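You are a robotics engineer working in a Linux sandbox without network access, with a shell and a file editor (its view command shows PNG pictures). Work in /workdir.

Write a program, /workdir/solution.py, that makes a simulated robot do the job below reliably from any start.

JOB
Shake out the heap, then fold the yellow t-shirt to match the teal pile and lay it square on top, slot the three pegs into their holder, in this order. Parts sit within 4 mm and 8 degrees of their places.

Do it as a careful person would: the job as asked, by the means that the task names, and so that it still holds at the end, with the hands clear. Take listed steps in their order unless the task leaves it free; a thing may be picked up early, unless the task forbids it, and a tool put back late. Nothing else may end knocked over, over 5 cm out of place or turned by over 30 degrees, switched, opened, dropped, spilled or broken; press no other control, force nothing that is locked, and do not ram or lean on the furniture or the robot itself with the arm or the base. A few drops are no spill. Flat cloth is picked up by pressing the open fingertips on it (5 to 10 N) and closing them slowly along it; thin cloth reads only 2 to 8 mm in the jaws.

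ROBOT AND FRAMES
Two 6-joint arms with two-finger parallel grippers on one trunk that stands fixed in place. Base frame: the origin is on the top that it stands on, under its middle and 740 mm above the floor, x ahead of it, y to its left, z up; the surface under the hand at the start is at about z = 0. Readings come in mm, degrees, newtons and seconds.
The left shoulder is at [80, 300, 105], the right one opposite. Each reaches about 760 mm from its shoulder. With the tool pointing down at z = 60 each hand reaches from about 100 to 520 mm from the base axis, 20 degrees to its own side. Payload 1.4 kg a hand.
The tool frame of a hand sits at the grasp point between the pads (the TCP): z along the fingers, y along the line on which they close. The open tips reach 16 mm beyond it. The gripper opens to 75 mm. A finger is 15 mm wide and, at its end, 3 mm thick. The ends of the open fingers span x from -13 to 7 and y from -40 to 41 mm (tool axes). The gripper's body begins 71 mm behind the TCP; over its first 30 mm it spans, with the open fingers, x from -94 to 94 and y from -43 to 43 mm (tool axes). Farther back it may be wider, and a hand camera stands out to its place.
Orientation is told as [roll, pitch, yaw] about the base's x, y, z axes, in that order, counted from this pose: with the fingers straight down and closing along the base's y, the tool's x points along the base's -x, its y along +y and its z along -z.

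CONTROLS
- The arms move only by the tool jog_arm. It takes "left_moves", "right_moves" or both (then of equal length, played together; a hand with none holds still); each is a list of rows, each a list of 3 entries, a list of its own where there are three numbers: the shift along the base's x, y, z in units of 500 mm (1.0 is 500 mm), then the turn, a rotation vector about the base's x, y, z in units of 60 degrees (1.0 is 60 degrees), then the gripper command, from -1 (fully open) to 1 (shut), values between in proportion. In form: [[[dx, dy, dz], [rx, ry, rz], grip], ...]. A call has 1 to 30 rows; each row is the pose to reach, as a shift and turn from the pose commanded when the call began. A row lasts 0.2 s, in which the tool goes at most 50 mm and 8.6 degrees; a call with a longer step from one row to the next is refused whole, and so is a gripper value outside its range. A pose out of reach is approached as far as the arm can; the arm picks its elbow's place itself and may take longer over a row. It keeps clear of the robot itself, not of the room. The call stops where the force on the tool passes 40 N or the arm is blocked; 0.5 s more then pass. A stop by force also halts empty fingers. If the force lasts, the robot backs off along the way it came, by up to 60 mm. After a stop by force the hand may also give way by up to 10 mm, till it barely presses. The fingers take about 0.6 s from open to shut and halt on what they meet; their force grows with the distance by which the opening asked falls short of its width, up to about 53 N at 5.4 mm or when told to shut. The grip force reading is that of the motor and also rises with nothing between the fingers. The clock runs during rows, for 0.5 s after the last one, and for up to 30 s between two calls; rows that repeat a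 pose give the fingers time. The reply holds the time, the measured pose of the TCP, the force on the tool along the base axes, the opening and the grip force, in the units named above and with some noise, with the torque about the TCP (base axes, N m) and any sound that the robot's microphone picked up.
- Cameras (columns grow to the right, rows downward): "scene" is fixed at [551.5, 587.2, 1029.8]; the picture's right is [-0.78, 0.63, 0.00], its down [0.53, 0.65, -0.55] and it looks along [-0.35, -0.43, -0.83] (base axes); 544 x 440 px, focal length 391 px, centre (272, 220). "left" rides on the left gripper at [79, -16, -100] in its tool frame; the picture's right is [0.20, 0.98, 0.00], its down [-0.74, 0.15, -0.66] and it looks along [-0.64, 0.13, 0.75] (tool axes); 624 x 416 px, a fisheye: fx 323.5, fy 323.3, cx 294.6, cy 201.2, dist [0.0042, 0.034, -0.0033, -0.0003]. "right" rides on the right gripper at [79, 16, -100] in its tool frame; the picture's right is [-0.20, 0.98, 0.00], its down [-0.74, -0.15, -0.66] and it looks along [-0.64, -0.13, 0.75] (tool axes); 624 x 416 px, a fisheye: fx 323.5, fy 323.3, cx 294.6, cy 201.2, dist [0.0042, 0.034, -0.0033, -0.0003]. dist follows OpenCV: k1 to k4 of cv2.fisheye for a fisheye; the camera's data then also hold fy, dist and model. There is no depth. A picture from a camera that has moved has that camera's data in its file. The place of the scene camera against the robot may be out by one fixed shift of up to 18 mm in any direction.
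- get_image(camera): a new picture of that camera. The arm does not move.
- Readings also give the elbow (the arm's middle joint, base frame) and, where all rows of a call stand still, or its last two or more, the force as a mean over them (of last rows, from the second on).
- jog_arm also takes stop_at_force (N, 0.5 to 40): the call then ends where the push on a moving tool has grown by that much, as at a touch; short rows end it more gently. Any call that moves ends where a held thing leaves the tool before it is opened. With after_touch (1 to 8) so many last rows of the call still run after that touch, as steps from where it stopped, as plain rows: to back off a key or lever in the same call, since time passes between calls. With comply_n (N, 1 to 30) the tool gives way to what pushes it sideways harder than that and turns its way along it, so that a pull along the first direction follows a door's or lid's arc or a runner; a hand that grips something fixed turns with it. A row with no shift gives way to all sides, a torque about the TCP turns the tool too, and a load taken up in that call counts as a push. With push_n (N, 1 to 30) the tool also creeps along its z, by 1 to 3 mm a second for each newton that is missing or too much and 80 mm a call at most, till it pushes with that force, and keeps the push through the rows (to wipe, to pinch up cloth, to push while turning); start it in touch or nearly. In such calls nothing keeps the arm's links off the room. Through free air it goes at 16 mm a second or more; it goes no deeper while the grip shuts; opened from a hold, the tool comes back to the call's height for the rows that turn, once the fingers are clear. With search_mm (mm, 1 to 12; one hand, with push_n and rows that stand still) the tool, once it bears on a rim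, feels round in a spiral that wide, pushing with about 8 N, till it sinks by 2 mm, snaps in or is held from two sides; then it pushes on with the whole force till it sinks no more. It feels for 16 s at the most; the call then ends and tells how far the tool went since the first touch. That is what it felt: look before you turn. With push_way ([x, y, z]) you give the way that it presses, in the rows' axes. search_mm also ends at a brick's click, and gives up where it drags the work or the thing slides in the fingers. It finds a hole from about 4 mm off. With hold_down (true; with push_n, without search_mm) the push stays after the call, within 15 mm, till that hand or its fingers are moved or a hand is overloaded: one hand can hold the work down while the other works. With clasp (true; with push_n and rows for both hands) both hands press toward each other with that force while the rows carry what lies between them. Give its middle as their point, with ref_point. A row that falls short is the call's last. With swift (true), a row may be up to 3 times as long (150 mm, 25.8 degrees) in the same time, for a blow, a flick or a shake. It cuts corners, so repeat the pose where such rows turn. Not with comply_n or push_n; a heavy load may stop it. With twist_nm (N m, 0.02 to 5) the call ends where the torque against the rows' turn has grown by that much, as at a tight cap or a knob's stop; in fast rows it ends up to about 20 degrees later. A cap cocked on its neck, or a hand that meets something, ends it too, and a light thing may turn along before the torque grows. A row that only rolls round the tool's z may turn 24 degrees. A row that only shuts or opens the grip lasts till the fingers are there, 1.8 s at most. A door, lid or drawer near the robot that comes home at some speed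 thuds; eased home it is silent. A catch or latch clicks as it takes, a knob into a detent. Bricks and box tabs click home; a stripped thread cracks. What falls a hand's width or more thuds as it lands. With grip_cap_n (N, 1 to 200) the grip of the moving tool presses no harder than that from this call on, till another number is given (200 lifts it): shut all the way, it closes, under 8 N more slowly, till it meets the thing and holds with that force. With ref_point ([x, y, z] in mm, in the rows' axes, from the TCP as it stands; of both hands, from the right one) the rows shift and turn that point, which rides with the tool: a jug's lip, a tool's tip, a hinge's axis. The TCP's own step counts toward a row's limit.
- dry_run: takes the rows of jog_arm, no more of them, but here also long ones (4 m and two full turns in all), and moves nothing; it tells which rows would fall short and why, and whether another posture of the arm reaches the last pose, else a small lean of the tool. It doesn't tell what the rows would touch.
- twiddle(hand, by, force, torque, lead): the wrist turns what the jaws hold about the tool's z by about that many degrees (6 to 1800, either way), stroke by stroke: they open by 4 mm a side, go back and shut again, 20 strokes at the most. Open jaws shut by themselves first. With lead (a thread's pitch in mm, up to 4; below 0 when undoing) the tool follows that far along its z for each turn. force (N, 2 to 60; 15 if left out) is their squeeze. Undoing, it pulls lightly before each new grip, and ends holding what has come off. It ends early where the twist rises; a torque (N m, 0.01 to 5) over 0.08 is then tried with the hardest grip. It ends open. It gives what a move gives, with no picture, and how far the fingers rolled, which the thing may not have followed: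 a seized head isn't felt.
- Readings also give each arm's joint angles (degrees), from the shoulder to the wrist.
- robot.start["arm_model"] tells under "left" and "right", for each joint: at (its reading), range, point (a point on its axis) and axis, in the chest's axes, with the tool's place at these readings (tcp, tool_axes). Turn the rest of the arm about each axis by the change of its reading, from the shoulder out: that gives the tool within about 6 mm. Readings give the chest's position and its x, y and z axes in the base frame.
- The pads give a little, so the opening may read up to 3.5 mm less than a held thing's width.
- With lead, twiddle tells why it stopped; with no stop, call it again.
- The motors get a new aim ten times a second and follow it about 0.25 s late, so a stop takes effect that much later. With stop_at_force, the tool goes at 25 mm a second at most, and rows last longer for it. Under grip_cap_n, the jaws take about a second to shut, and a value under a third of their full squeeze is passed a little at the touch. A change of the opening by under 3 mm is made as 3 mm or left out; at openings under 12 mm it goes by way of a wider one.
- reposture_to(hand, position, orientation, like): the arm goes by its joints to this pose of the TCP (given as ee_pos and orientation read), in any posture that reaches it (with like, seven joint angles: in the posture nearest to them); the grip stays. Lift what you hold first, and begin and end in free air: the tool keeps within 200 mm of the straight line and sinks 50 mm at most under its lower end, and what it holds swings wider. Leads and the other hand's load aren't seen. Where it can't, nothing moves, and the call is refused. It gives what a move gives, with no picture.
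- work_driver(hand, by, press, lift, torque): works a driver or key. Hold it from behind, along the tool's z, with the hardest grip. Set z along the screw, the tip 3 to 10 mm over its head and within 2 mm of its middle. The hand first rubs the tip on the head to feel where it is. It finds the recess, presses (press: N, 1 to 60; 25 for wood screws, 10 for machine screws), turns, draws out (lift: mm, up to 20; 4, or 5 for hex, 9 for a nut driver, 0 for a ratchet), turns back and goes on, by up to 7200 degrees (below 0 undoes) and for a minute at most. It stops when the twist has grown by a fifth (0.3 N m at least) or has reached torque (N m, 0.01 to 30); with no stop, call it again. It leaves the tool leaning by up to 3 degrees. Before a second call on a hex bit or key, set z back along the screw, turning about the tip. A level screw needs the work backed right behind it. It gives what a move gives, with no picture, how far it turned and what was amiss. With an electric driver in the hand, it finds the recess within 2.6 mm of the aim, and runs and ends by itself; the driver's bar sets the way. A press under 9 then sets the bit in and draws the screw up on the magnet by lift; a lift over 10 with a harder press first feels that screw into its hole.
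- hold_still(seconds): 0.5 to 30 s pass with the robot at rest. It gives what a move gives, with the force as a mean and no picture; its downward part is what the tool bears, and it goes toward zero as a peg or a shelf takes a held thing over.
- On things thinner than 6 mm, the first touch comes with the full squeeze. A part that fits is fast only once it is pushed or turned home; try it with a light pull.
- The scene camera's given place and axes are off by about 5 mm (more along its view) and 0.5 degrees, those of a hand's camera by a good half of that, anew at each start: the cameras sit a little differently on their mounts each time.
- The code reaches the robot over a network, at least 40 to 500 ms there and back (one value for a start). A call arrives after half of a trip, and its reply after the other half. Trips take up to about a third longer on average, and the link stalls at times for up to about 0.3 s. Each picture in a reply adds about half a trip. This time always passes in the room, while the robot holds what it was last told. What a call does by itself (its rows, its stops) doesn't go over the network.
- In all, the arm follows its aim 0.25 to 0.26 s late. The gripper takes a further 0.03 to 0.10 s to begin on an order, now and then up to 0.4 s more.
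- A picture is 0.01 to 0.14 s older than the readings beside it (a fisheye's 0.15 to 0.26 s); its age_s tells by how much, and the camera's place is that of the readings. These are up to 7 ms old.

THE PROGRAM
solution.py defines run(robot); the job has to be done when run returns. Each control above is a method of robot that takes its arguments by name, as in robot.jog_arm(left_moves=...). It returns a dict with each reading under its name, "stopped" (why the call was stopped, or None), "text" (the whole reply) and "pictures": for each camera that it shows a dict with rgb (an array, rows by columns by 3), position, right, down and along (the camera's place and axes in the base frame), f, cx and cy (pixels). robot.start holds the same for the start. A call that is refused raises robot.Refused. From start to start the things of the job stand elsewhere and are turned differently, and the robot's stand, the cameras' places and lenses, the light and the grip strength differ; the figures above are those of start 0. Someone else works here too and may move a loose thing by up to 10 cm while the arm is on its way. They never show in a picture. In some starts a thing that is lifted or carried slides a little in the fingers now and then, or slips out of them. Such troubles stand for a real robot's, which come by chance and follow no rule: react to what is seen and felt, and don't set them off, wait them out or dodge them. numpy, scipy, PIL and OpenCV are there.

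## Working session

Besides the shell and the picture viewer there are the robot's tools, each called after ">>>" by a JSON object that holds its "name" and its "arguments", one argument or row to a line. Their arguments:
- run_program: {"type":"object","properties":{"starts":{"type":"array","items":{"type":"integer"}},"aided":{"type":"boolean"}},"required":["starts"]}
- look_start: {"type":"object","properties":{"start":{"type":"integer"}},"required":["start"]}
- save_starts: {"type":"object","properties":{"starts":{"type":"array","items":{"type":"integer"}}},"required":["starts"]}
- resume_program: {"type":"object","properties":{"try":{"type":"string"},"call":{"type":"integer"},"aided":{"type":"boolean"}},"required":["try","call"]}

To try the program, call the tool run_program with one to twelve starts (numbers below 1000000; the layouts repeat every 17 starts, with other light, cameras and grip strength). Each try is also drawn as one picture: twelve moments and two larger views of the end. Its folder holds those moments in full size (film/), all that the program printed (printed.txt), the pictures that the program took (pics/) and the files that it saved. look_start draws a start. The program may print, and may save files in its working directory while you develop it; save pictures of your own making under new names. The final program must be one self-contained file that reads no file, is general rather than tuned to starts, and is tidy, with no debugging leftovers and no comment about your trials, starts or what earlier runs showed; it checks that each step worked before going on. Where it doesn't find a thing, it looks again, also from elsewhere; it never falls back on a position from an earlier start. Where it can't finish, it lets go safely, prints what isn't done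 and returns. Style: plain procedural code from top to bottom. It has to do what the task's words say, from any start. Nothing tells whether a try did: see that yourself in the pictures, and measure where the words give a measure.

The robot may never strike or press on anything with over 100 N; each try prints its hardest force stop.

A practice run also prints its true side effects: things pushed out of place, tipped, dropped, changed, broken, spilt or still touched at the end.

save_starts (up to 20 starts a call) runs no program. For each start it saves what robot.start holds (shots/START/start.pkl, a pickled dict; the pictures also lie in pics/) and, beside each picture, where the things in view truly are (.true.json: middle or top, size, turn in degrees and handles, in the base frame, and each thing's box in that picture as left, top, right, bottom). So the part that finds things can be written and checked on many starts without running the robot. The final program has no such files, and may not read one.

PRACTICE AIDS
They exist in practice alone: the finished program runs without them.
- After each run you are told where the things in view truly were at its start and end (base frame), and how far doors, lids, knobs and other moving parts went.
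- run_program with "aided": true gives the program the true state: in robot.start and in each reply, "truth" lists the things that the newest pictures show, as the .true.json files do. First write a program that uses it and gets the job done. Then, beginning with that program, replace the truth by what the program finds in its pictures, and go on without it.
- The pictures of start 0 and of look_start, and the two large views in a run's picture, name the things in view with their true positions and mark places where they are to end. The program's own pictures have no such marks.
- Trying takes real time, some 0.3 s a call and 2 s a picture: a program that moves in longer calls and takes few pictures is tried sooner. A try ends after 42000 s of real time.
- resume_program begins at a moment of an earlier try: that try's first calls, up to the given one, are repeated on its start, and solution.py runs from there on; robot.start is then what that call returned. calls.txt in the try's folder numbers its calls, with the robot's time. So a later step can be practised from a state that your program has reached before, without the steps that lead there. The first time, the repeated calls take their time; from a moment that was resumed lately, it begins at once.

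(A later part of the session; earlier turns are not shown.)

```bash
cd /workdir; cat src/c_cloth.py
```

```text
# ---------------------------------------------------------------- holding cloth

HOVER = 55  # how far the hand stands back to look at what it is to pinch


def held(hand):
    return state["opening"][hand] == 0 and reading(hand, "grip_width") > 0.3


def spot(outline, p, inward, depth, camera=None, floor=0):
    """A place to pinch, `depth` mm in from the point p on the edge of the cloth that covers `outline`
    (None for a place amid the cloth).

    `camera` is the side on which the hand's camera is to be, if it matters; `floor` is the height of what
    the cloth lies on.
    """
    return {"outline": outline, "seen": p, "inward": unit(inward), "depth": depth, "camera": camera, "floor": floor}


def edge_spot(outline, corner, side, end, back, depth, slant=0, camera=None):
    """On the edge that faces `side`, `back` mm from its corner with the edge that faces `end`;
    the pinch goes in by `slant` degrees askew, toward the diagonal."""
    return spot(outline, corner - end * back, -heading(slant) @ [side, end], depth, camera)


def pinch_axes(spots, slope, before=None):
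    """Tool axes for closing across each edge, with the inner fingertip raised by `slope` degrees."""
    options = []
    for turns in product((0, 180), repeat=len(spots)):
        wishes = {}
        for (h, s), extra in zip(spots.items(), turns):
            R = tool(angle(s["inward"]) + 90 + extra, s["inward"] * slope)
            if s["camera"] is None or R[:2, 0] @ s["camera"] > 0:
                wishes[h] = np.array([at(s["p"] - R[:2, 2] * HOVER / 2, HOVER), at(s["p"] - s["inward"] * 4, 8),
                                      at(s["p"] + s["inward"] * s["depth"], 3)]) + UP * s["floor"], R
        if len(wishes) == len(spots):
            options.append(plan(wishes, SAME_SLOPE, before=before))
    axes, cost = min(options, key=lambda o: o[1])
    trace({h: (at(s['p'], 3), axes[h]) for h, s in spots.items()}, None, cost)  #dbg
    poses = over(spots, axes, 2)
    log('  room', round(cost, 1), gap(*[balls(h, joints(h, *poses.get(h, pose(h)))) for h in HANDS]).round())  #dbg
    if gap(*[balls(h, joints(h, *poses.get(h, pose(h)))) for h in HANDS]) < 5:
        raise Setback("the arms are in each other's way")
    return axes


def jaws(s, R):
    """The line from the outer to the inner fingertip for a pinch at this spot."""
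    across = R[:, 1] * np.sign(R[:2, 1] @ s["inward"])
    return across * min(75, (s["depth"] + 14) / np.hypot(*across[:2]))


def sag(R):
    """How much lower than their middle the fingertips' corners are as the tool pitches."""
    return 10 * abs(R[2, 0])


def over(spots, axes, height, back=0):
    """Poses with the lower fingertip this high over each spot."""
    poses = {}
    for h, s in spots.items():
        R, line = axes[h], jaws(s, axes[h])
        middle = s["p"] + s["inward"] * s["depth"] - line[:2] / 2 - R[:2, 2] * back
        poses[h] = at(middle, s["floor"] + height + abs(line[2]) / 2 + sag(R)), R
    return poses


def correct(hand, s, thick):
    """Find a spot in its hand's picture: first the outline around it, then the very edge."""
    picture, heights = look(hand), (s["floor"] + thick / 2,)
    shift, agreed = offset(picture, hand, yellow, heights, s["outline"], s["seen"], s["p"] - s["seen"])
    log('  refine', hand, s['seen'].round(), 'guess', (s['p'] - s['seen']).round(), 'shift', shift.round(), 'agreed', round(float(agreed), 2))  #dbg
    if agreed < 0.65:
        raise Setback("the cloth is not where it was seen")
    places = grid(s["seen"] + shift, (12, 6), 1, s["inward"])
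    rows = yellow(top_view(picture, places, heights[0]), 1).mean(1) > 0.4
    if rows.any() and in_view(picture, hand, places[:rows.argmax() + 1], heights[0]).mean() > 0.7:
        s["seen"] = s["seen"] + s["inward"] * (rows.argmax() - 12)
        log('    snap', rows.argmax() - 12)  #dbg
    s["p"], s["camera"] = s["seen"] + shift, pose(hand)[1][:2, 0]


def aim(spots, thick, slope, above):
    """Bring the open hands over the spots and correct these by the hands' cameras; gives the tool axes."""
    axes = pinch_axes(spots, slope)
    for _ in range(3):
        state["opening"].update({h: np.linalg.norm(jaws(s, axes[h])) for h, s in spots.items()})
        fly(over(spots, axes, HOVER, HOVER / 2), above, least_gap=24)
        before = {h: s["p"] for h, s in spots.items()}
        for h, s in spots.items():
            if s["outline"] is not None:
                correct(h, s, thick)
        moved = max(np.linalg.norm(s["p"] - before[h]) for h, s in spots.items())
        if moved > 5:
            axes = pinch_axes(spots, slope, {h: (at(s["p"], s["floor"]), axes[h]) for h, s in spots.items()})
        if moved < 30:
            break
    return axes


def pinch(spots, thick, slope, above, wait):
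    """Set one fingertip inside each edge and sweep the edge against it with the other."""
    axes = aim(spots, thick, slope, above)
    go(over(spots, axes, thick + 16), over(spots, axes, 2), step=24)
    rows = {}
    for h, s in spots.items():
        (p, R), line = pose(h), jaws(s, axes[h])
        closing = line * [1, 1, -np.sign(line[2])] / 2
        rows[h] = [(p + closing * (1 - share), R, state["opening"][h] * share)
                   for share in (*[1] * wait, 0.8, 0.6, 0.4, 0.2, 0, 0)]
    play(rows, push_n=7, push_way=[0, 0, -1])
    state["grip"].update({h: dict(s, pose=pose(h)) for h, s in spots.items()})


def take(spots, thick=6, slope=6, above=110, least=0.8):
    """Pinch the cloth at these spots, deeper where a hand gets less than `least` mm of it."""
    spots = {h: dict(s, p=s["seen"]) for h, s in spots.items()}
    for attempt in range(3):
        pinch(spots, thick, slope, above, 4 + 3 * attempt)
        spots = {h: dict(s, depth=s["depth"] + 7) for h, s in spots.items()
                 if not (least if attempt < 2 else 0.3) < reading(h, "grip_width") < 14}
        if not spots:
            return
        log('MISS', list(spots))  #dbg
        let_go({h: -s["inward"] * 20 for h, s in spots.items()})
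    raise Setback("the fingers do not get hold of the cloth")


def carry(stations, care=ALONG_EDGE, floor=0, **options):
    """Move with cloth in the hands and check that it is still there; after a stop, cut on to later stations."""
    route = planned(stations, care, floor)
    for attempt in range(4):
        stopped = go(*route, **options)
        if not all(held(h) for h in route[0]):
            raise Setback("the cloth slipped from the fingers")
        away = [max(np.linalg.norm(p - pose(h)[0]) for h, (p, _) in station.items()) for station in route]
        if not stopped or (attempt and away[-1] < 40):
            return
        route = route[min(np.argmin(away) + attempt, len(route) - 1):]
    raise Setback("the arm was stopped: " + stopped)


def let_go(sweeps, gap=16):
    """Open the hands and brush the pinched edges flat, each along its sweep."""
    raised = {h: (pose(h)[0] + UP * abs(pose(h)[1][2, 1]) * gap / 2, pose(h)[1]) for h in sweeps}
    route = planned([{h: (p + at(sweeps[h] * share, rise), R) for h, (p, R) in raised.items()}
                     for share, rise in ((1, 4), (1.3, 60))], 1)
    state["opening"].update({h: reading(h, "grip_width") + gap for h in sweeps})
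    go(raised, *route, step=28, wait=3)


def draw_out(hand):
    """Lift the cloth that one hand holds, shake it loose and draw it out across the free table."""
    def over_table(share, z):
        return {hand: (np.array([330, 75 + SIDE[hand] * 220 * share, z]), tool(0))}

    park(hands=[OTHER[hand]])
    go(*planned([{hand: (at(pose(hand)[0], 430), pose(hand)[1])}, over_table(0, 450)], 0.3))
    p, R = pose(hand)
    play({hand: [(p - UP * drop, R, 0) for drop in (0, 70, 0, 70, 0)]}, swift=True)
    go(*planned([over_table(*place) for place in ((-0.9, 430), (-0.5, 250), (0.4, 80), (1, 20))], 0.3))
    let_go({hand: np.array([0, SIDE[hand] * 20])}, 30)


def put_down():
    """Let go with both hands; cloth that is in the air is laid on the table first."""
    lifting = [h for h in HANDS if held(h) and pose(h)[0][2] > 45][-1:]
    others = [h for h in HANDS if h not in lifting and state["opening"][h] < 30]
    if others:
        let_go({h: np.zeros(2) for h in others}, 30)
    for hand in lifting:
        draw_out(hand)


def span():
    return np.linalg.norm(pose("left")[0] - pose("right")[0])


def midpoint():
    return (pose("left")[0] + pose("right")[0])[:2] / 2


def facing():
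    """The heading at right angles to the line between the hands."""
    return angle(-left_of(pose("left")[0] - pose("right")[0]))


def tension():
    across = unit(pose("left")[0] - pose("right")[0])
    return (np.array(reading("right", "wrist_force")) - reading("left", "wrist_force")) @ across / 2


def follow(hand, rotation, lean=(0, 0)):
    """Tool axes that keep the fingertips' edge along the pinched cloth, turned by `rotation` since the pinch,
    and lean as near to the given way as that allows."""
    grip = state["grip"][hand]
    edge = at(left_of(grip["inward"]), 0)
    return axes_from(rotation @ edge * np.sign(edge @ grip["pose"][1][:, 0]), tool(0, lean)[:, 2])


def leaning(hand):
    z = pose(hand)[1][:, 2]
    return unit(z[:2]) * np.degrees(np.arccos(-z[2]))


def pair(centre, z, yaw):
    """Both hands as far apart as they pinched, about a centre, and turned with the cloth to face `yaw`."""
    left, right = [state["grip"][h]["pose"][0] for h in HANDS]
    line, half = at(left_of(heading(yaw)), 0), np.linalg.norm(left - right) / 2 + 2
    swing = turn(UP, angle(line) - angle(left - right))
    return {h: (at(centre, z) + SIDE[h] * half * line, follow(h, swing)) for h in HANDS}


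def fold(goals, out, rise, lean, brush):
    """Turn the held cloth over, like a page, and let go of it at each hand's goal; `out` points from the fold
    toward the hands. These roll with the cloth and end with their tips leaning toward it by `lean` degrees."""
    hinge = at(left_of(out), 0)
    inward = {h: (turn(hinge, 180) @ at(state["grip"][h]["inward"], 0))[:2] for h in goals}
    stations = [{} for _ in range(10)]
    for h, goal in goals.items():
        start = pose(h)[0]
        height = rise * np.linalg.norm(goal - start) / 2 + 10
        log('  fold', h, 'start', start.round(), 'goal', goal.round())  #dbg
        for station, t in zip(stations, np.linspace(0.1, 1, 10)):
            station[h] = (start + (goal - start) * (1 - np.cos(np.pi * t)) / 2 + UP * height * np.sin(np.pi * t),
                          follow(h, turn(hinge, -180 * t), leaning(h) * (1 - t) + inward[h] * lean * t))
    carry(stations, step=34)
    let_go({h: -brush * inward[h] for h in goals})
```

```bash
cd /workdir; cat src/d_shirt.py
```

```text
# ---------------------------------------------------------------- shaking out

FULL_LENGTH = 405  # a shirt that measures less from its hem has its top fallen over
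SLEEVES = 242  # how far the spread sleeves end from the shirt's middle


def choose_lane(pile):
    """The shirt is laid out straight ahead, or askew by as much as keeps its sleeve off the things on the right."""
    picture = look_down("right", np.array([440, pile[1] + 90, 0]), 300)
    found = [points for colour in (green, red) for points in patches(picture, colour, (490, -300), (60, 250), 2, (10,))
             if len(points) > 120]
    state["skew"] = np.clip((np.concatenate(found + [[[0, -400]]])[:, 1].max() + 275) / 7.4, 0, 13)
    log('  skew', state['skew'], [f[:, 1].max() for f in found if len(f)])  #dbg


def lane(distance):
    """The point of the shirt's middle line that lies this far from the hem."""
    return np.array([152, 1.5 * state["skew"]]) + distance * heading(state["skew"])


def reach(hand, p):
    return np.linalg.norm(p - BASE[hand])


def see_heap(centre):
    """The heap's footprint as the left hand sees it from above."""
    for height in (340, 400):
        picture = look_down("left", at(centre, 0), height)
        points = footprint(picture, yellow, centre, 320, 1.5, (1, 6))
        if len(points) < 2000:
            raise Setback("the shirt is not where it was seen")
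        centre = box_of(points)[0]
        u, v = project(picture, np.column_stack([points, np.ones(len(points))]))
        if v.min() > 6:
            break
    return points


def side_edge(points, side):
    """How unlike a hem the shirt's left (1) or right (-1) edge is, and the far and the near end of that edge.

    A hem is straight, and the cloth beside it is creased, but not along it as a sleeve's seams are.
    """
    far = tip_of(points, unit([0.6, side]))
    near = tip_of(nearby(points, far, 350), unit([-1, 0.4 * side]))
    misfit, edge = abs(np.linalg.norm(near - far) - 290), unit(near - far)
    s, t = (points - far) @ edge, (points - far) @ left_of(edge) * side
    bulges = [t[abs(s - level) < 4].min() for level in np.linspace(0.1, 0.9, 15) * np.linalg.norm(near - far)]
    centre = points.mean(0)
    places, cloth = grid(centre, 330, 2), morph(raster(points, centre, 330, 2), cv2.MORPH_ERODE, 9)
    shade = np.log(top_view(state["scene"], places, 5)[..., :2].sum(-1) + 20)
    fine, coarse = [cv2.GaussianBlur(shade, (0, 0), blur) for blur in (1, 2.5)]
    outward = (places[..., 1] - centre[1]) * side * cloth
    creases, seams = abs(fine - coarse)[outward > 0], abs(np.gradient(fine, axis=1))[outward > outward.max() / 4]
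    signs = np.log([np.abs(bulges).mean() + misfit / 20, creases.mean(), seams.mean()])
    return signs @ [2.2, -6, 3.6] + misfit / 50, far, near


def heap_spots(points, way):
    """Where to pinch the shirt: at the "ends" of its outline that lie farthest apart; at the corners of its "hem",
    the straighter of its side edges after it has hung askew; or at its "cuffs", when it lies in the lane."""
    ends, inward = sorted(farthest_pair(points), key=lambda p: -p[1]), 0
    if way == "hem":
        ends = min((side_edge(points, side) for side in (1, -1)), key=lambda edge: edge[0])[1:]
        ends = min(ends, ends[::-1], key=lambda both: max(map(reach, HANDS, both)))
        inward = unit(points.mean(0) - np.mean(ends, 0))
    if way == "cuffs":
        ends = [tip_of(points, heading(state["skew"] + SIDE[h] * 75)) for h in HANDS]
    return {h: spot(points, p, unit(other - p) + inward, 27, -AHEAD) for h, p, other in zip(HANDS, ends, ends[::-1])}


def take_heap(points, way):
    """Pinch the shirt with both hands. An end that is out of reach is dragged nearer first."""
    for _ in range(4):
        if np.linalg.norm(np.subtract(*farthest_pair(points))) < 320 or not state["shaken"]:
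            points = see_heap(box_of(points)[0])
        spots = heap_spots(points, way)
        far = max(HANDS, key=lambda h: reach(h, spots[h]["seen"]))
        end = spots[far]["seen"]
        if reach(far, end) < 585:
            return take(spots, above=160)
        if way != "ends":
            break
        hand = min(HANDS, key=lambda h: reach(h, end))
        take({hand: spots[far]}, above=160)
        p, R = pose(hand)
        goal = p[:2] + unit(BASE[far] - end) * (reach(far, end) - 545)
        carry([{hand: (at(q, z), R)} for q, z in ((p, 22), (goal, 22), (goal, 12))])
        let_go({hand: -spots[far]["inward"] * 22})
        points = see_shirt()
    raise Setback("the shirt is out of reach")


def shake_and_lay(farthest):
    """Hang the shirt between the hands, pull it taut, shake it and draw it flat onto the table, up to
    the `farthest` x; gives how far apart the hands have come."""
    def hands(x, z):
        return {h: (np.array([x, 8 * state["skew"] + SIDE[h] * half, z]), tool(0)) for h in HANDS}

    care = (0.2, 1, 0.2)
    half = max(span() / 2, 125)
    carry([shifted(HANDS, UP * 130), hands(380, 430)], care)
    excess = 0
    while half < 240:
        before, step = span() / 2, min(35 if half < 180 else 25, 249 - half)
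        half = before + step
        carry([hands(380, 430)], care)
        excess += max(0, half - span() / 2)
        half = span() / 2
        log('span', span(), 'tension', tension(), 'excess', excess)  #dbg
        if half - before < step * 0.6 or tension() > 7:
            break
    taut, half = 2 * half, half - min(excess, 25) - 3
    jerk = np.array([60, 0, -40])
    play({h: [(p + jerk * k, R, 0) for k in (0, 1, 0, 1, 0)]
          for h, (p, R) in planned([hands(380, 430)], care)[-1].items()}, swift=True)
    carry([hands(222, 360)], care, rest=1)
    end = farthest if half > 215 else 505
    carry([hands(x, z) for x, z in ((247, 330), (318, 251), (end - 114, 134), (end - 28, 45), (end, 16))], care)
    let_go({h: np.array([6.0, SIDE[h] * 22]) for h in HANDS}, 24)
    return taut


def shake(points, way):
    """Shake the shirt as held in this way. How far the hands come apart tells what they held: the cuffs or
    opposite corners, the corners of one side, or those of the hem.

    Gives the direction from the hem to the collar, if the shirt can have fallen open, and the way to hold it next.
    """
    take_heap(points, way)
    taut = shake_and_lay(530 if state["shaken"] and way != "cuffs" else 548)
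    state["shaken"] = True
    expected = AHEAD * (1 if taut > 415 or way == "cuffs" else 0 if taut > 365 else -1)
    log('  SHAKEN', way, round(taut))  #dbg
    return expected, "hem" if taut > (370 if way == "hem" else 440) else "ends"


def hem_corner(points, hem, along, side):
    near = nearby(points, hem + side * 150 + along * 10, 50)
    return corner_of(np.vstack([near, hem + side * 130 + along * 30]), side, -along)


def between_corners(points, hem, along):
    """Middle of the hem and direction toward the collar, by the corners near a rough guess of the two."""
    left, right = [hem_corner(points, hem, along, side * left_of(along)) for side in (1, -1)]
    log('  hem', ((left + right) / 2).round(), angle(along).round(), angle(-left_of(left - right)).round(1), 'width', np.linalg.norm(left - right).round(), 'length', ((points - hem) @ along).max().round())  #dbg
    return (left + right) / 2, -left_of(unit(left - right))


def find_hem(points, expected):
    """Middle of the hem and direction toward the collar, where the outline of the lower body fits best;
    and whether the shirt lies open there in the expected direction."""
    s, t = np.mgrid[-28:124:4, -188:192:4]
    depth = np.minimum(s, 160 - abs(t))
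    weight = np.where(depth > 8, 0.2 + (depth < 36), 0) - 1.0 * (depth < -8)
    weight *= 1 + 3 * np.exp(-np.hypot(s, 160 - abs(t)) / 40)
    centre, found = points.mean(0), []
    for along in map(heading, range(0, 360, 4)):
        fits = cv2.matchTemplate(np.float32(raster(points, centre, 340, 4, along)), np.float32(weight), cv2.TM_CCORR)
        row, column = np.unravel_index(fits.argmax(), fits.shape)
        hem = centre + along * (4 * row + 28 - 340) + left_of(along) * (4 * column + 188 - 340)
        found.append((fits.max() / weight[weight > 0].sum() + 0.05 * (along @ expected > 0.94), hem, along))
    fit, hem, along = max(found, key=lambda f: f[0])
    hem, along = between_corners(points, hem, along)
    log('  fit', round(float(fit), 2))  #dbg
    return hem, along, fit > 0.95 and along @ expected > 0.9


def sides_of(points, hem, along):
    """Distances from the hem, and how far to the left of its middle the shirt's two sides lie at each."""
    s, t = (points - hem) @ along, (points - hem) @ left_of(along)
    levels = np.arange(25, 210, 25)
    return levels, np.array([np.percentile(np.append(t[abs(s - level) < 6], 0), [0.5, 99.5]) for level in levels])


def far_hem(points, along):
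    """Like `find_hem`, for a shirt that was drawn away from the robot by its hem: straight sides lead there."""
    hem = np.array([np.percentile(points[:, 0], 99.5), points[:, 1].mean()])
    levels, sides = sides_of(points, hem, along)
    slopes, ends = np.polyfit(levels, sides, 1)
    crooked = abs(sides - np.outer(levels, slopes) - ends).max()
    hem, along = between_corners(points, hem + left_of(along) * ends.mean(), along)
    log('  far hem', crooked.round(), np.ptp(sides[:3], axis=1).mean().round())  #dbg
    return hem, along, crooked < 14 and 215 < np.ptp(sides[:3], axis=1).mean() < 321 and along[0] < -0.9


def middle_line(points, hem, along):
    """Hem, direction and width of a shirt that lies open, by its two sides."""
    levels, sides = sides_of(points, hem, along)
    slope, aside = np.polyfit(levels, sides.mean(1), 1)
    return hem + left_of(along) * aside, unit(along + left_of(along) * slope), np.percentile(np.ptp(sides, axis=1), 30)


def lies_flat(points, hem, along, lenient):
    """Whether the shirt lies in the lane and shows its full length and, unless `lenient`, its width and sleeves."""
    hem, along, width = middle_line(points, hem, along)
    s, t = (points - hem) @ along, (points - hem) @ left_of(along)
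    filled = 4 * ((abs(t) < 120) & (s > 200) & (s < 380)).sum() / (240 * 180)
    sleeves = np.array([t[s > 265].max(initial=0), -t[s > 265].min(initial=0)])
    log('  flat?', hem.round(), angle(along).round(1), 'width', width.round(), 'length', s.max().round(), 'filled', filled.round(2), 'sleeves', sleeves.round())  #dbg
    in_lane = np.linalg.norm(hem - lane(0)) < 80 and along @ heading(state["skew"]) > 0.975 and s.max() > FULL_LENGTH
    spread = 426 < s.max() < 470 and filled > 0.97 and width > 298 and sleeves.min() > 168 and sleeves.sum() > 372
    return in_lane and (spread or lenient)


def front_is_up(hem, along, length):
    """The front collar shows at the top of a shirt whose front is up, or on the flap that has fallen over
    the back of one that does not lie at full length."""
    centre, full = hem + along * (length - 85), length > FULL_LENGTH
    picture = look_down("left", at(centre, 0), 260)
    score = neckline(picture, "left", centre, (50 if full else 65, 50), along if full else -along, 8)[0]
    log('  neckline', round(float(score), 2), 'full', full)  #dbg
    return (score > 1.1) == full


def take_hem(points, hem, along, yaw, camera, slants=(0, 0)):
    """Pinch the hem at its corners, with the pair of hands facing `yaw`."""
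    side = left_of(along) * np.sign(along @ heading(yaw))
    take({h: edge_spot(points, hem_corner(points, hem, along, SIDE[h] * side), -along, SIDE[h] * side,
                       23 - slant / 2, 25, slant, camera) for h, slant in zip(HANDS, slants)})


def hoist(goal, yaw):
    """Stations that lift the shirt from the table to hang over a goal."""
    return [pair(midpoint() + (goal - midpoint()) * share, z, facing() + (yaw - facing()) * turned)
            for share, turned, z in ((0.03, 0, 120), (0.2, 0.2, 260), (0.5, 0.6, 390), (1, 1, 425))]


def lay_in_lane(points, hem, along, yaw):
    """Hang the shirt by its hem and draw it flat onto the table, hem toward the robot."""
    skew = state["skew"]
    take_hem(points, hem, along, yaw, None if abs(yaw) < 45 else -AHEAD)
    carry(hoist(lane(435), skew), rest=2)
    path = ((435, 370), (352, 300), (228, 195), (112, 90), (46, 32), (21, 10))
    carry([pair(lane(s), z, skew) for s, z in path], step=40)
    let_go({h: -26 * heading(skew - SIDE[h] * 11) for h in HANDS})


def lay_crosswise(points, hem, along, yaw):
    """Lay the shirt with its hem along the middle, where either hand reaches either corner."""
    take_hem(points, hem, along, yaw, heading(yaw + 90), (0, 20))
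    path = ((380, 130, 410, 35), (360, 220, 340, 60), (325, 200, 230, 80), (310, 110, 90, 90), (310, 45, 12, 90))
    carry(hoist(np.array([380, 60]), 10) + [pair((x, y), z, turned) for x, y, z, turned in path])
    let_go({h: np.array([-5 * SIDE[h], -26]) for h in HANDS})


def hem_yaws(hem, along):
    """The ways in which the pair of hands can face to take the hem's corners."""
    corners = [hem + side * 135 * left_of(along) for side in (1, -1)]
    return [yaw for yaw, taken in ((angle(along), corners), (angle(-along), corners[::-1]))
            if abs(yaw) < 112 and all(135 < reach(h, p) < 590 for h, p in zip(HANDS, taken))]


def lay(points, hem, along, front_up):
    """Lay the open shirt by its hem, in the lane with its back up or as a step toward that.

    Gives the direction from the hem to the collar, the way to hold it for a shake, and whether its front is up.
    """
    yaws = hem_yaws(hem, along)
    right_way = [yaw for yaw in yaws if (along @ heading(yaw) < 0) == front_up]
    if right_way or abs(yaws[0]) > 45:
        lay_in_lane(points, hem, along, (right_way + yaws)[0])
        return heading(state["skew"]), "cuffs", not right_way
    lay_crosswise(points, hem, along, yaws[0])
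    return left_of(AHEAD), "ends", True


def shake_out():
    """Shake the shirt and lay it by its hem until it lies flat in the lane with its back up."""
    expected, way, front_up, rounds, failures = np.zeros(2), "ends", None, 0, 0
    while failures < 3:
        points = see_shirt()
        try:
            hem, along, is_open = (far_hem if expected[0] < -0.5 else find_hem)(points, expected)
            length = ((points - hem) @ along).max()
            if is_open and (length > FULL_LENGTH or front_up is None):
                front_up = front_is_up(hem, along, length)
            laid = way == "cuffs" and not front_up
            rounds += laid
            if laid and is_open and lies_flat(points, hem, along, rounds > 2 or time_left() < 90):
                return middle_line(points, hem, along)[:2]
            if time_left() < 0:
                break
            if is_open and not laid and hem_yaws(hem, along):
                log('  WAY lay')  #dbg
                expected, way, front_up = lay(points, hem, along, front_up)
            else:
                log('  WAY', way)  #dbg
                front_up = front_up if way == "cuffs" else None
                expected, way = shake(points, way)
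            failures = 0
        except TROUBLE as trouble:
            print("Trying again, as", trouble)
            log('SETBACK', repr(trouble))  #dbg
            put_down()
            expected, way, front_up, failures = expected * (not failures), "ends", None, failures + 1
    raise Setback("the shirt does not come to lie flat")


# ---------------------------------------------------------------- folding

def mirrored(hand, line, out, z):
    """Where the cloth in a hand comes to lie when it is folded about the line through a point."""
    p = pose(hand)[0][:2]
    return at(p - 2 * out * ((p - line) @ out), z)


def fold_side(points, hem, along, hand, widths):
    """Fold the side and sleeve that lie toward this hand onto the shirt's back, `widths` from its middle
    at the chest and at the hem. The other hand takes the hem's corner first and leans out of the way."""
    out, other, s = SIDE[hand] * left_of(along), OTHER[hand], (points - hem) @ along
    cuff = tip_of(points[(s > 265) & (s < 385)], out)
    park()
    take({other: edge_spot(points, hem_corner(points, hem, along, out), out, -along, 30, 22, 0, -AHEAD)})
    carry([{other: (pose(other)[0] + UP * 8, follow(other, np.eye(3), out * 35))}])
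    take({hand: spot(points, cuff, -out, 22, -AHEAD)}, 10)
    slack = max(0, SLEEVES - (cuff - hem) @ out) / 8  # a bunched sleeve stretches as it is folded over
    log('  cuff', ((cuff - hem) @ along).round(), ((cuff - hem) @ out).round())  #dbg
    goals = {hand: mirrored(hand, hem + out * (widths[0] - slack), out, 17),
             other: mirrored(other, hem + out * widths[1], out, 15)}
    fold(goals, out, 0.75, 40, 22)


def edges(points, hem, along, hand):
    """How far the side toward this hand lies from the shirt's middle, at the chest and at the hem."""
    s, t = (points - hem) @ along, SIDE[hand] * (points - hem) @ left_of(along)
    found = np.array([np.percentile(np.append(t[abs(s - level) < 35], 0), 99.5) for level in (325, 45)])
    log('  edges', hand, [round(np.percentile(np.append(t[abs(s - level) < 15], 0), 99.5)) for level in (20, 60, 130, 200, 270, 330, 385)])  #dbg
    return found


def fold_sides(hem, along, width):
    """Fold the shirt to a strip of this width that tapers toward the hem, so that the shoulders will cover that."""
    points = see_shirt()
    hem, along, _ = middle_line(points, *find_hem(points, along)[:2])
    widths = np.array([width, width - 6]) / 2
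    for hand, roll in zip(HANDS, ((13, 12), (2, -1))):
        fold_side(points, hem, along, hand, widths + roll)
        points = sharpened(see_shirt(14))
        if abs(edges(points, hem, along, hand) - widths).max() > 32:
            raise Setback("a side of the shirt did not fold over as it should")
    edges(points, hem, along, 'left')  #dbg
    return points, along


def fold_in_half(points, along):
    """Lay the shoulders on the hem; gives the footprint of the folded shirt and its picture."""
    left, s = left_of(along), points @ along
    corners = {h: corner_of(points[s > s.max() - 90], SIDE[h] * left, along) for h in HANDS}
    take({h: edge_spot(points, corners[h], SIDE[h] * left, along, 14, 30, 35, -AHEAD) for h in HANDS}, 12, 12, least=2)
    line = along * (np.mean(list(corners.values()), 0) @ along + np.percentile(s, 1) - 38) / 2
    sides = np.percentile(points[s < s.min() + 100] @ left, [1, 99])
    aside = 0.8 * (sides.mean() - midpoint() @ left)
    log('  half', 'aside', aside.round(), 'span', span().round(), 'length', np.ptp(s).round(), 'line', (line @ along - s.min()).round())  #dbg
    fold({h: mirrored(h, line, along, 24) + at(left * aside, 0) for h in HANDS}, along, 0.38, 20, 28)
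    return see_folded(yellow, box_of(see_shirt(30))[0], 14)


# ---------------------------------------------------------------- the pile

PILE_TOP = 50
LET_GO_AT = PILE_TOP + 17
LONGEST, SHORTEST = 782, 166  # how far from their axes the arms reach with the shirt hanging from them


def see_pile():
    """Find the teal pile's footprint; gives its middle, axis, length and width."""
    for radius in (200, 300):
        park((300, -400), radius)
        points = footprint(look("scene"), teal, (300, -400), 330, 2, (12, PILE_TOP))
        if len(points) > 6000:
            state["pile"] = see_folded(teal, box_of(points)[0], PILE_TOP - 12)[0]
            log('  pile hand', *[np.round(v, 2) for v in box_of(state['pile'])])  #dbg
            return box_of(state["pile"])
    raise Setback("the teal pile is not in sight")


def within_reach(places):
    """The nearest places for both hands, as far apart as before, that the arms can take."""
    x, y = (places["right"] - at(BASE["right"], 0))[:2]
    shift = np.array([max(0, np.sqrt(max(0, SHORTEST ** 2 - y ** 2)) - x), 0, 0])
    x, y, z = places["left"] + shift - at(BASE["left"], 105)
    longest = 20 + np.sqrt((LONGEST - 20) ** 2 - z ** 2)
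    shift[1] = max(0, -y - np.sqrt(longest ** 2 - x ** 2))
    return {h: p + shift for h, p in places.items()}


def side_spot(points, along, hand):
    """On the folded shirt's side, a little way from its fold; deeper where a sleeve peeks out."""
    out, s = SIDE[hand] * left_of(along), points @ along
    corner = corner_of(points[s > s.max() - 80], out, along)
    place = corner - along * 62
    peeking = np.percentile(points[abs(s - place @ along) < 10] @ out, 99) - corner @ out
    log('  peeking', hand, peeking.round())  #dbg
    return spot(points, place + out * peeking, -out, 34 + np.clip(peeking - 6, 0, 20), -AHEAD)


def take_packet(points, along):
    """Pinch the folded shirt's sides and lift it a little. A hand that holds only its upper half takes it anew."""
    spots = {h: side_spot(points, along, h) for h in HANDS}
    for attempt in range(3):
        for hand in spots:
            take({hand: spots[hand]}, 26, 15, least=4.3)
        carry([shifted(HANDS, UP * 45)], step=20, rest=1)
        spots = {h: dict(state["grip"][h], depth=state["grip"][h]["depth"] + 7)
                 for h in HANDS if reading(h, "grip_width") < 4.35}
        log('  TRIAL', [reading(h, 'grip_width') for h in HANDS])  #dbg
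        if not spots or attempt == 2:
            return
        carry([{h: (at(pose(h)[0], 10), pose(h)[1]) for h in HANDS}], step=20)
        let_go({h: -s["inward"] * 30 for h, s in spots.items()})


def stack(points, along):
    """Lift the folded shirt near its fold and draw it onto the pile, collar first.

    The left hand holds it from the side, so that it reaches the pile, and rolls with it.
    """
    middle, along, length, _ = box_of(points, along)
    left, end = left_of(along), points[(points - middle) @ along > length / 2 - 80]
    centre, axis = see_pile()[:2]
    take_packet(points, along)
    starts = {h: pose(h)[0][:2] for h in HANDS}
    ahead = (midpoint() - middle) @ along
    aside = (midpoint() - np.mean([corner_of(end, side * left, along) for side in (1, -1)], 0)) @ left - 2
    ends = {h: centre + axis * (ahead + farther) + left_of(axis) * (aside + SIDE[h] * (span() / 2 + 2))
            for h, farther in zip(HANDS, (12, 1))}
    hang = length / 2 + ahead - 10
    log('  stack', {h: (starts[h].round(), ends[h].round(), reading(h, 'grip_width')) for h in HANDS}, 'span', span().round(), 'hang', round(hang), 'aside', aside.round())  #dbg

    def station(share, shift, z, roll=30, lean=75):
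        """A share of the way to the pile, with the held end tipped up by so many degrees."""
        places = within_reach({h: at(starts[h] + (ends[h] - starts[h]) * share + shift, z + 4 * (h == "left") * share)
                               for h in HANDS})
        swing = turn(UP, share * (angle(axis) - angle(along)))
        leans = {"left": -left * lean, "right": state["grip"]["right"]["inward"] * 25}
        return {h: (places[h], follow(h, swing @ turn(at(left, 0), -min(roll, most)), leans[h]))
                for h, most in zip(HANDS, (30, 25))}

    high, behind = PILE_TOP + hang + 25, left_of(axis) * 10 - axis * hang
    carry([station(share, -along * hang * back, z, lean=lean) for share, back, z, lean in
           ((0, 0.26, hang * 0.6, 45), (0, 0.43, hang + 15, 50), (0.1, 0.26, high, 55))], step=30)
    carry([station(0.7, -axis * 60, high), station(1, behind * 0.82, high)], step=30, rest=2)
    look('scene')  #dbg
    path = ((0.81, 0.865, 30), (0.51, 0.58, 30), (0.22, 0.23, 30), (0.05, 0.045, 18), (0, 0, 0))
    carry([station(1, behind * back, LET_GO_AT + (hang - 17) * z, roll) for back, z, roll in path],
          floor=PILE_TOP - 25, step=26)
    let_go({"left": -unit(pose("left")[1][:2, 2]) * 36}, 18)
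    if np.linalg.norm(pose("right")[0][:2] - ends["right"]) > 8:
        carry([{"right": (at(ends["right"], LET_GO_AT), pose("right")[1])}], step=15)
    let_go({"right": -state["grip"]["right"]["inward"] * 36}, 18)
    fly({"left": (np.array([330, 150, 150]), tool(0, (12, 0)))}, 150)


def fold_fault(points, picture, z):
    """How far a folded shirt is from the size and square shape of the pile, with its collar in the middle on top;
    up to 1 passes as neat. Loose cloth looks a little larger than the pressed pile."""
    middle, axis, length, width = box_of(points)
    larger = np.subtract((length, width), box_of(state["pile"])[2:])
    shown, collar = neckline(picture, "right", middle - axis * (length / 2 - 65), (35, 50), -axis, z)
    log('  FOLD', middle.round(), angle(axis).round(1), length.round(), width.round(), 'larger', larger.round(), 'out', outline_of(points, middle, axis)[1].round(), 'fill', (4 * len(points) / length / width).round(2), 'collar', round(float(shown), 2), ((collar - middle) @ left_of(axis)).round())  #dbg
    return max(*abs(larger - 9) / 20, *outline_of(points, middle, axis)[1] / 15,
               (0.9 - 4 * len(points) / length / width) / 0.06,
               abs((collar - middle) @ left_of(axis)) / 34, 1.4 * (shown < 0.7))


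def stack_fault():
    """Likewise for the shirt on the pile, whose edges it is to follow."""
    centre, axis = box_of(state["pile"])[:2]
    points, picture = see_folded(deep_yellow, centre, PILE_TOP + 8)
    edges = outline_of(points, centre, axis)[0]
    beyond = edges - outline_of(state["pile"], centre, axis)[0]
    uncovered = [outline_of(part, centre, axis)[0] - edges
                 for part in patches(picture, teal, centre, 170, 2, (PILE_TOP - 12,)) if len(part) > 500]
    log('  STACK', 'beyond', beyond.round(), 'turn', (angle(box_of(points, axis)[1]) - angle(axis)).round(), 'teal', np.round(uncovered))  #dbg
    return max(fold_fault(points, picture, PILE_TOP + 12), *abs(beyond - 5) / 19, *np.ravel(uncovered) / 20,
               abs(angle(box_of(points, axis)[1]) - angle(axis)) / 8)


def undo():
    """Pinch the upper layers in the middle of the shirt, wherever it lies, and let it fall open."""
    park((300, -200), 330)
    scene = look("scene")
    points = footprint(scene, yellow, (350, -100), (300, 720), 2, (10,))
    if len(points) < 2000:
        raise Setback("the yellow shirt is not in sight")
    floor = PILE_TOP * (np.linalg.norm(points.mean(0) - state["pile"].mean(0)) < 170)
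    points = footprint(scene, yellow, (350, -100), (300, 720), 2, (floor + 10,))
    centre = min(points, key=lambda p: np.linalg.norm(p - points.mean(0)))
    hand = min(HANDS, key=lambda h: reach(h, centre))
    take({hand: spot(None, centre, SIDE[hand] * left_of(AHEAD), 22, -AHEAD, floor + 10)}, 20, 0, 170)
    draw_out(hand)
```

```bash
cd /workdir; cat src/f_job.py; cat src/job36.py; cat src/z_dbg.py; cat src/build.sh; cat /tmp/h2.py; cat /tmp/h3.py; cat dev/ed.py; cat dev/sh2.py
```

```text
# ---------------------------------------------------------------- the job

ATTEMPTS = 5
NEAT = 1.08  # the fault up to which the shirt stays on the pile
ANEW = 230  # seconds that it takes to get a folded shirt flat again


def fold_and_stack(width):
    """One attempt at the shirt, from the heap to the pile."""
    hem, along = shake_out()
    if not state["calibrated"]:
        calibrate(hem, along)
    points, along = fold_sides(hem, along, width)
    points, picture = fold_in_half(points, along)
    if fold_fault(points, picture, 18) > 1.5 * NEAT and time_left() > ANEW:
        raise Setback("the fold does not match the pile")
    stack(points, along)
    fault = stack_fault()
    log('  FAULT', round(fault, 2))  #dbg
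    if fault > NEAT:
        raise Setback("the shirt does not lie neatly on the pile")


def do_shirt():
    """Fold the shirt onto the pile, and begin anew where that has not come out neat."""
    centre, _, _, width = see_pile()
    for attempt in range(1, ATTEMPTS + 1):
        try:
            if attempt > 1:
                undo()
            choose_lane(centre)
            return fold_and_stack(width - 14)
        except TROUBLE as trouble:
            log('FAILED', repr(trouble))  #dbg
            put_down()
            if attempt == ATTEMPTS or time_left() < ANEW:
                raise
            print("Beginning anew, as", trouble)


def run(robot):
    state.update(robot=robot, readings=robot.start, opening={h: 75 for h in HANDS}, grip={}, shaken=False,
                 calibrated=False, errors={name: usual for name, (usual, _) in ERRORS.items()})
    state["mount"] = {h: camera_mount(h) for h in HANDS}
    for name, step in (("the shirt", do_shirt), ("the pegs", slot_pegs)):
        try:
            step()
            print("Done:", name)
        except TROUBLE as trouble:
            print("Not done:", name, "-", trouble)
    park()
class Late(Exception): pass
_see, _run, _pegs = see_shirt, run, slot_pegs
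def wall(): return time.time() - state['t0']
def see_shirt(*a):
    p = _see(*a)
    if wall() > GUARD and not a: raise Late()
    return p
def slot_pegs():
    park(state['pile'].mean(0), 200); look('scene'); log('SHIRT END', state['readings']['time_s'])
    if wall() > GUARD + 1500: raise Late()
    V['pegs'] = 1
    try: _pegs(); log('PEGS DONE')
    finally: V['pegs'] = 0
GUARD = 9000
def run(robot):
    global PATIENCE
    begin(robot); V.update(trace=0, pegs=0)
    try:
        _run(robot)
        V['pegs'] = 1; park((400, -450), 220); look('scene'); V['pegs'] = 0; log('JOB END', state['readings']['time_s'])
        if wall() < GUARD - 1500:
            log('REDO'); PATIENCE = state['readings']['time_s'] + 600
            undo(); choose_lane(state['pile'].mean(0)); hem, along = shake_out(); log('FLAT AGAIN'); print('flat again')
            if wall() < GUARD - 600:
                points, along = fold_sides(hem, along, box_of(state['pile'])[3] - 14)
                points, picture = fold_in_half(points, along); fold_fault(points, picture, 18)
                if wall() < GUARD + 1800: stack(points, along); log('  FAULT', round(stack_fault(), 2))
    except (*TROUBLE, Late) as e: log('STOPPED', repr(e)); print('STOPPED', repr(e)); put_down()
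    finally:
        try: park(); look('scene')
        finally: dump()
import time, pickle, inspect
V = {}
def log(*a):
    with open('log.txt', 'a') as f: print(*a, file=f)
def where():
    names = [f.function for f in inspect.stack(0)[2:]]
    names = names[:names.index('run')] if 'run' in names else names
    names = [n for n in names if n not in ('g', 'play', 'follow', 'look', 'job', '<dictcomp>', '<listcomp>')]
    return '.'.join(names[::-1][:3]) or 'job'
def note(rows):
    r = state['readings']; state['n'] += 1
    extra = [l for l in r['text'].split('\n') if not l.startswith(('time_s', 'left_', 'right_', 'chest', 'stop')) and 'allow a turn' not in l]
    log('#%d' % state['n'], where(), 't', r['time_s'], 'wall %.0f' % (time.time() - state['t0']), r['stopped'] or '', extra or '')
    for h in rows:
        log('   ', h, pose(h)[0].round(1), 'err', (pose(h)[0] - rows[h][-1][0]).round(), r[h + '_orientation'], 'F', r[h + '_wrist_force'], 'w', r[h + '_grip_width'])
def keep(c, r, p):
    state['n'] += 1; tag = where()
    state['log'].append((tag, c, dict({k: v for k, v in state['readings'].items() if k not in ('pictures', 'text')}, n=state['n'], truth=r.get('truth'), errors=dict(state['errors']), raw={k: v for k, v in r['pictures'][c].items() if k != 'rgb'}), p))
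    cv2.imwrite('v%03d_%s_%s.jpg' % (state['n'], tag, c), np.asarray(p['rgb'])[:, :, ::-1], [1, 90])
    if 'truth' in r and V.get('pegs'):
        log('  TRUTH #%d' % state['n'], *[(t['name'][:5], t['centre'], t['yaw'], t['tilt']) for t in r['truth'] if 'red' in t['name'] or 'holder' in t['name'] or 'laundry' in t['name'] and c == 'scene'])
    if 'truth' in r and c == 'scene':
        state['truth'] = r['truth']
        for t in r['truth']:
            if 'yellow' in t['name']: log('  TRUTH #%d' % state['n'], {k: np.round(v, 2).tolist() for k, v in t.items() if k not in ('name', 'box')})
            elif 'teal' in t['name'] and t['centre'][2] > 30: log('  TRUTH pile', t['centre'], t['yaw'])
def dump():
    L = [(t, c, r, dict(p, rgb=cv2.imencode('.png', np.asarray(p['rgb']))[1])) for t, c, r, p in state['log']]
    pickle.dump(L, open('log.pkl', 'wb'))
def begin(robot):
    state.update(robot=robot, readings=robot.start, opening={h: 75 for h in HANDS}, grip={}, t0=time.time(), n=0, log=[], truth=robot.start.get('truth'))
    state.update(shaken=False, calibrated=False, errors={name: usual for name, (usual, _) in ERRORS.items()}); state['mount'] = {h: camera_mount(h) for h in HANDS}
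def truth(name): return [t for t in state['truth'] if name in t['name']]
def which(robot):
    k = robot.start['pictures']['scene']['position']
    return min(IDS, key=lambda i: np.linalg.norm(np.subtract(IDS[i], k)))
def trace(st, wishes, cost):
    if not V.get('trace'): return
    q = {h: joints(h, *st[h]) for h in st}
    log('    plan', where(), '%.2f' % cost, *['%s p%s q%s x%s z%s s%.0f ex%.0f' % (h[0], st[h][0].round().astype(int), q[h].round().astype(int), st[h][1][:, 0].round(1), st[h][1][:, 2].round(1), strain(h, q[h][None], balls(OTHER[h], q[OTHER[h]]) if len(q) > 1 else None, 0)[0], np.degrees(np.arccos(np.clip(st[h][1][:, 0] @ wishes[h][1][:, 0], -1, 1))) if wishes else 0) for h in st])
def show(P): return '%s %s' % (P[0].round(1), Rot.from_matrix(P[1]).as_euler('xyz', degrees=True).round(1))
cd /workdir/src; cat a_arm.py b_see.py c_cloth.py d_shirt.py e_pegs.py f_job.py z_dbg.py ids.py $1 > ../solution.py
import sys,glob; sys.path.insert(0,'/workdir/dev')
from sh2 import *
g=ns; H=[]
for d in sorted(glob.glob('runs/03[2-8]_*')):
    if not os.path.exists(d+'/log.pkl'): continue
    T=open(d+'/log.txt').read()
    if 'span ' not in T: continue
    n=int(re.findall(r'\n#(\d+)',T[:T.find('refine')])[-1]); raw=[e for e in pickle.load(open(d+'/log.pkl','rb')) if e[2]['n']<=n]
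    top=[e for e in raw if e[1]=='left' and e[2]['left_ee_pos'][2]>150]
    if not top or not raw[0][2].get('truth'): continue
    tr=[k for k in raw[0][2]['truth'] if 'yellow' in k['name']][0]; p=dict(top[-1][3],rgb=cv2.imdecode(top[-1][3]['rgb'],1))
    P=g['footprint'](p,g['yellow'],tr['centre'][:2],320,1.5,(1,6))
    H.append((d[5:8]+'_'+d.split('start')[1],P,np.array(tr['own_corners'])[2:,:2],np.array(tr['centre'][:2]),p['position']))
pickle.dump(H,open('/tmp/H.pkl','wb'))
import sys; sys.path.insert(0,'/workdir/dev')
from sh2 import *
g=ns; H=pickle.load(open('/tmp/H.pkl','rb')); ims=[]
for name,P,cuffs,c,eye in H:
    m=g['raster'](P,P.mean(0),220,1.5); G=g['grid'](P.mean(0),220,1.5); im=np.dstack([m*120]*3).astype(np.uint8); out=[]
    px=lambda q:tuple(int(v) for v in ((q-P.mean(0)+220)/1.5)[::-1])
    for k,col in ((1,(0,0,255)),(30,(0,255,0)),(50,(255,128,0))):
        Q=G[g['morph'](m,cv2.MORPH_OPEN,k/1.5)]; e=sorted(g['farthest_pair'](Q),key=lambda p:-p[1]); out.append(round(g['angle'](e[0]-e[1])))
        for q in e: cv2.circle(im,px(q),3+k//10,col,2)
    ims.append(label(np.ascontiguousarray(im[::-1,::-1][45:-45,35:-35]),'%s %s'%(name[1:],out)))
cv2.imwrite('/tmp/a.png',tile([ims[i:i+9] for i in range(0,len(ims),9)])); print(len(ims))
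import re
A,B,C,D,P=['/workdir/src/%s.py'%n for n in ('a_arm','b_see','c_cloth','d_shirt','e_pegs')]
def sub(f,a,b,cnt=1):
    s=open(f).read(); assert s.count(a)>=1,(f,a); open(f,'w').write(s.replace(a,b) if cnt==0 else s.replace(a,b,cnt))
def redef(f,name,new):
    s=open(f).read(); m=re.search(r'^def %s\(.*?(?=^\n\n\S|\Z)'%name,s,re.S|re.M); assert m,name
    open(f,'w').write(s[:m.start()]+new.lstrip('\n')+s[m.end()+(2 if not new else 0):])
# sh2.py out pattern-of-tags runs...   top views (scene + survey) per run, one row per run
import sys,pickle,cv2,numpy as np,re,os
ns={}; exec(open('/workdir/src/a_arm.py').read()+open('/workdir/src/b_see.py').read()+open('/workdir/src/e_pegs.py').read(),ns)
def load(d):
    return [(t,c,r,dict(p,rgb=cv2.imdecode(p['rgb'],1))) for t,c,r,p in pickle.load(open(d+'/log.pkl','rb'))]
def tv(p,c=(350,20),half=(250,280),step=2.2,z=5):
    v=ns['top_view'](p,ns['grid'](np.array(c,float),half,step),z)[::-1,::-1]
    return np.ascontiguousarray(np.clip(v,0,255).astype(np.uint8)[:,:,::-1])
def label(im,s): cv2.putText(im,s,(2,11),0,.38,(0,0,0),3); cv2.putText(im,s,(2,11),0,.38,(255,255,255),1); return im
def tile(rows):
    w=max(sum(i.shape[1] for i in r) for r in rows if r)
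    out=[]
    for r in rows:
        if not r: continue
        h=max(i.shape[0] for i in r); x=np.hstack([np.pad(i,((0,h-i.shape[0]),(0,0),(0,0))) for i in r]); out.append(np.pad(x,((0,0),(0,w-x.shape[1]),(0,0))))
    return np.vstack(out)
if __name__=='__main__':
    out,pat=sys.argv[1:3]; step=float(os.environ.get('STEP',2.2)); a,b=map(int,os.environ.get('SL','0,99').split(',')); per=int(os.environ.get('PER',1))
    c=eval(os.environ.get('C','350,20')); half=eval(os.environ.get('H','250,280')); z=float(os.environ.get('Z',5))
    rows=[]
    for d in sys.argv[3:]:
        rows.append([label(tv(p,c,half,step,z),'%s #%d %s'%(d.split('start')[-1],r['n'],t[:14])) for t,cm,r,p in [e for e in load(d) if re.search(pat,e[0]+'_'+e[1])][a:b]])
    rows=[sum(rows[i:i+per],[]) for i in range(0,len(rows),per)]
    cv2.imwrite(out,tile(rows),[1,88])
```

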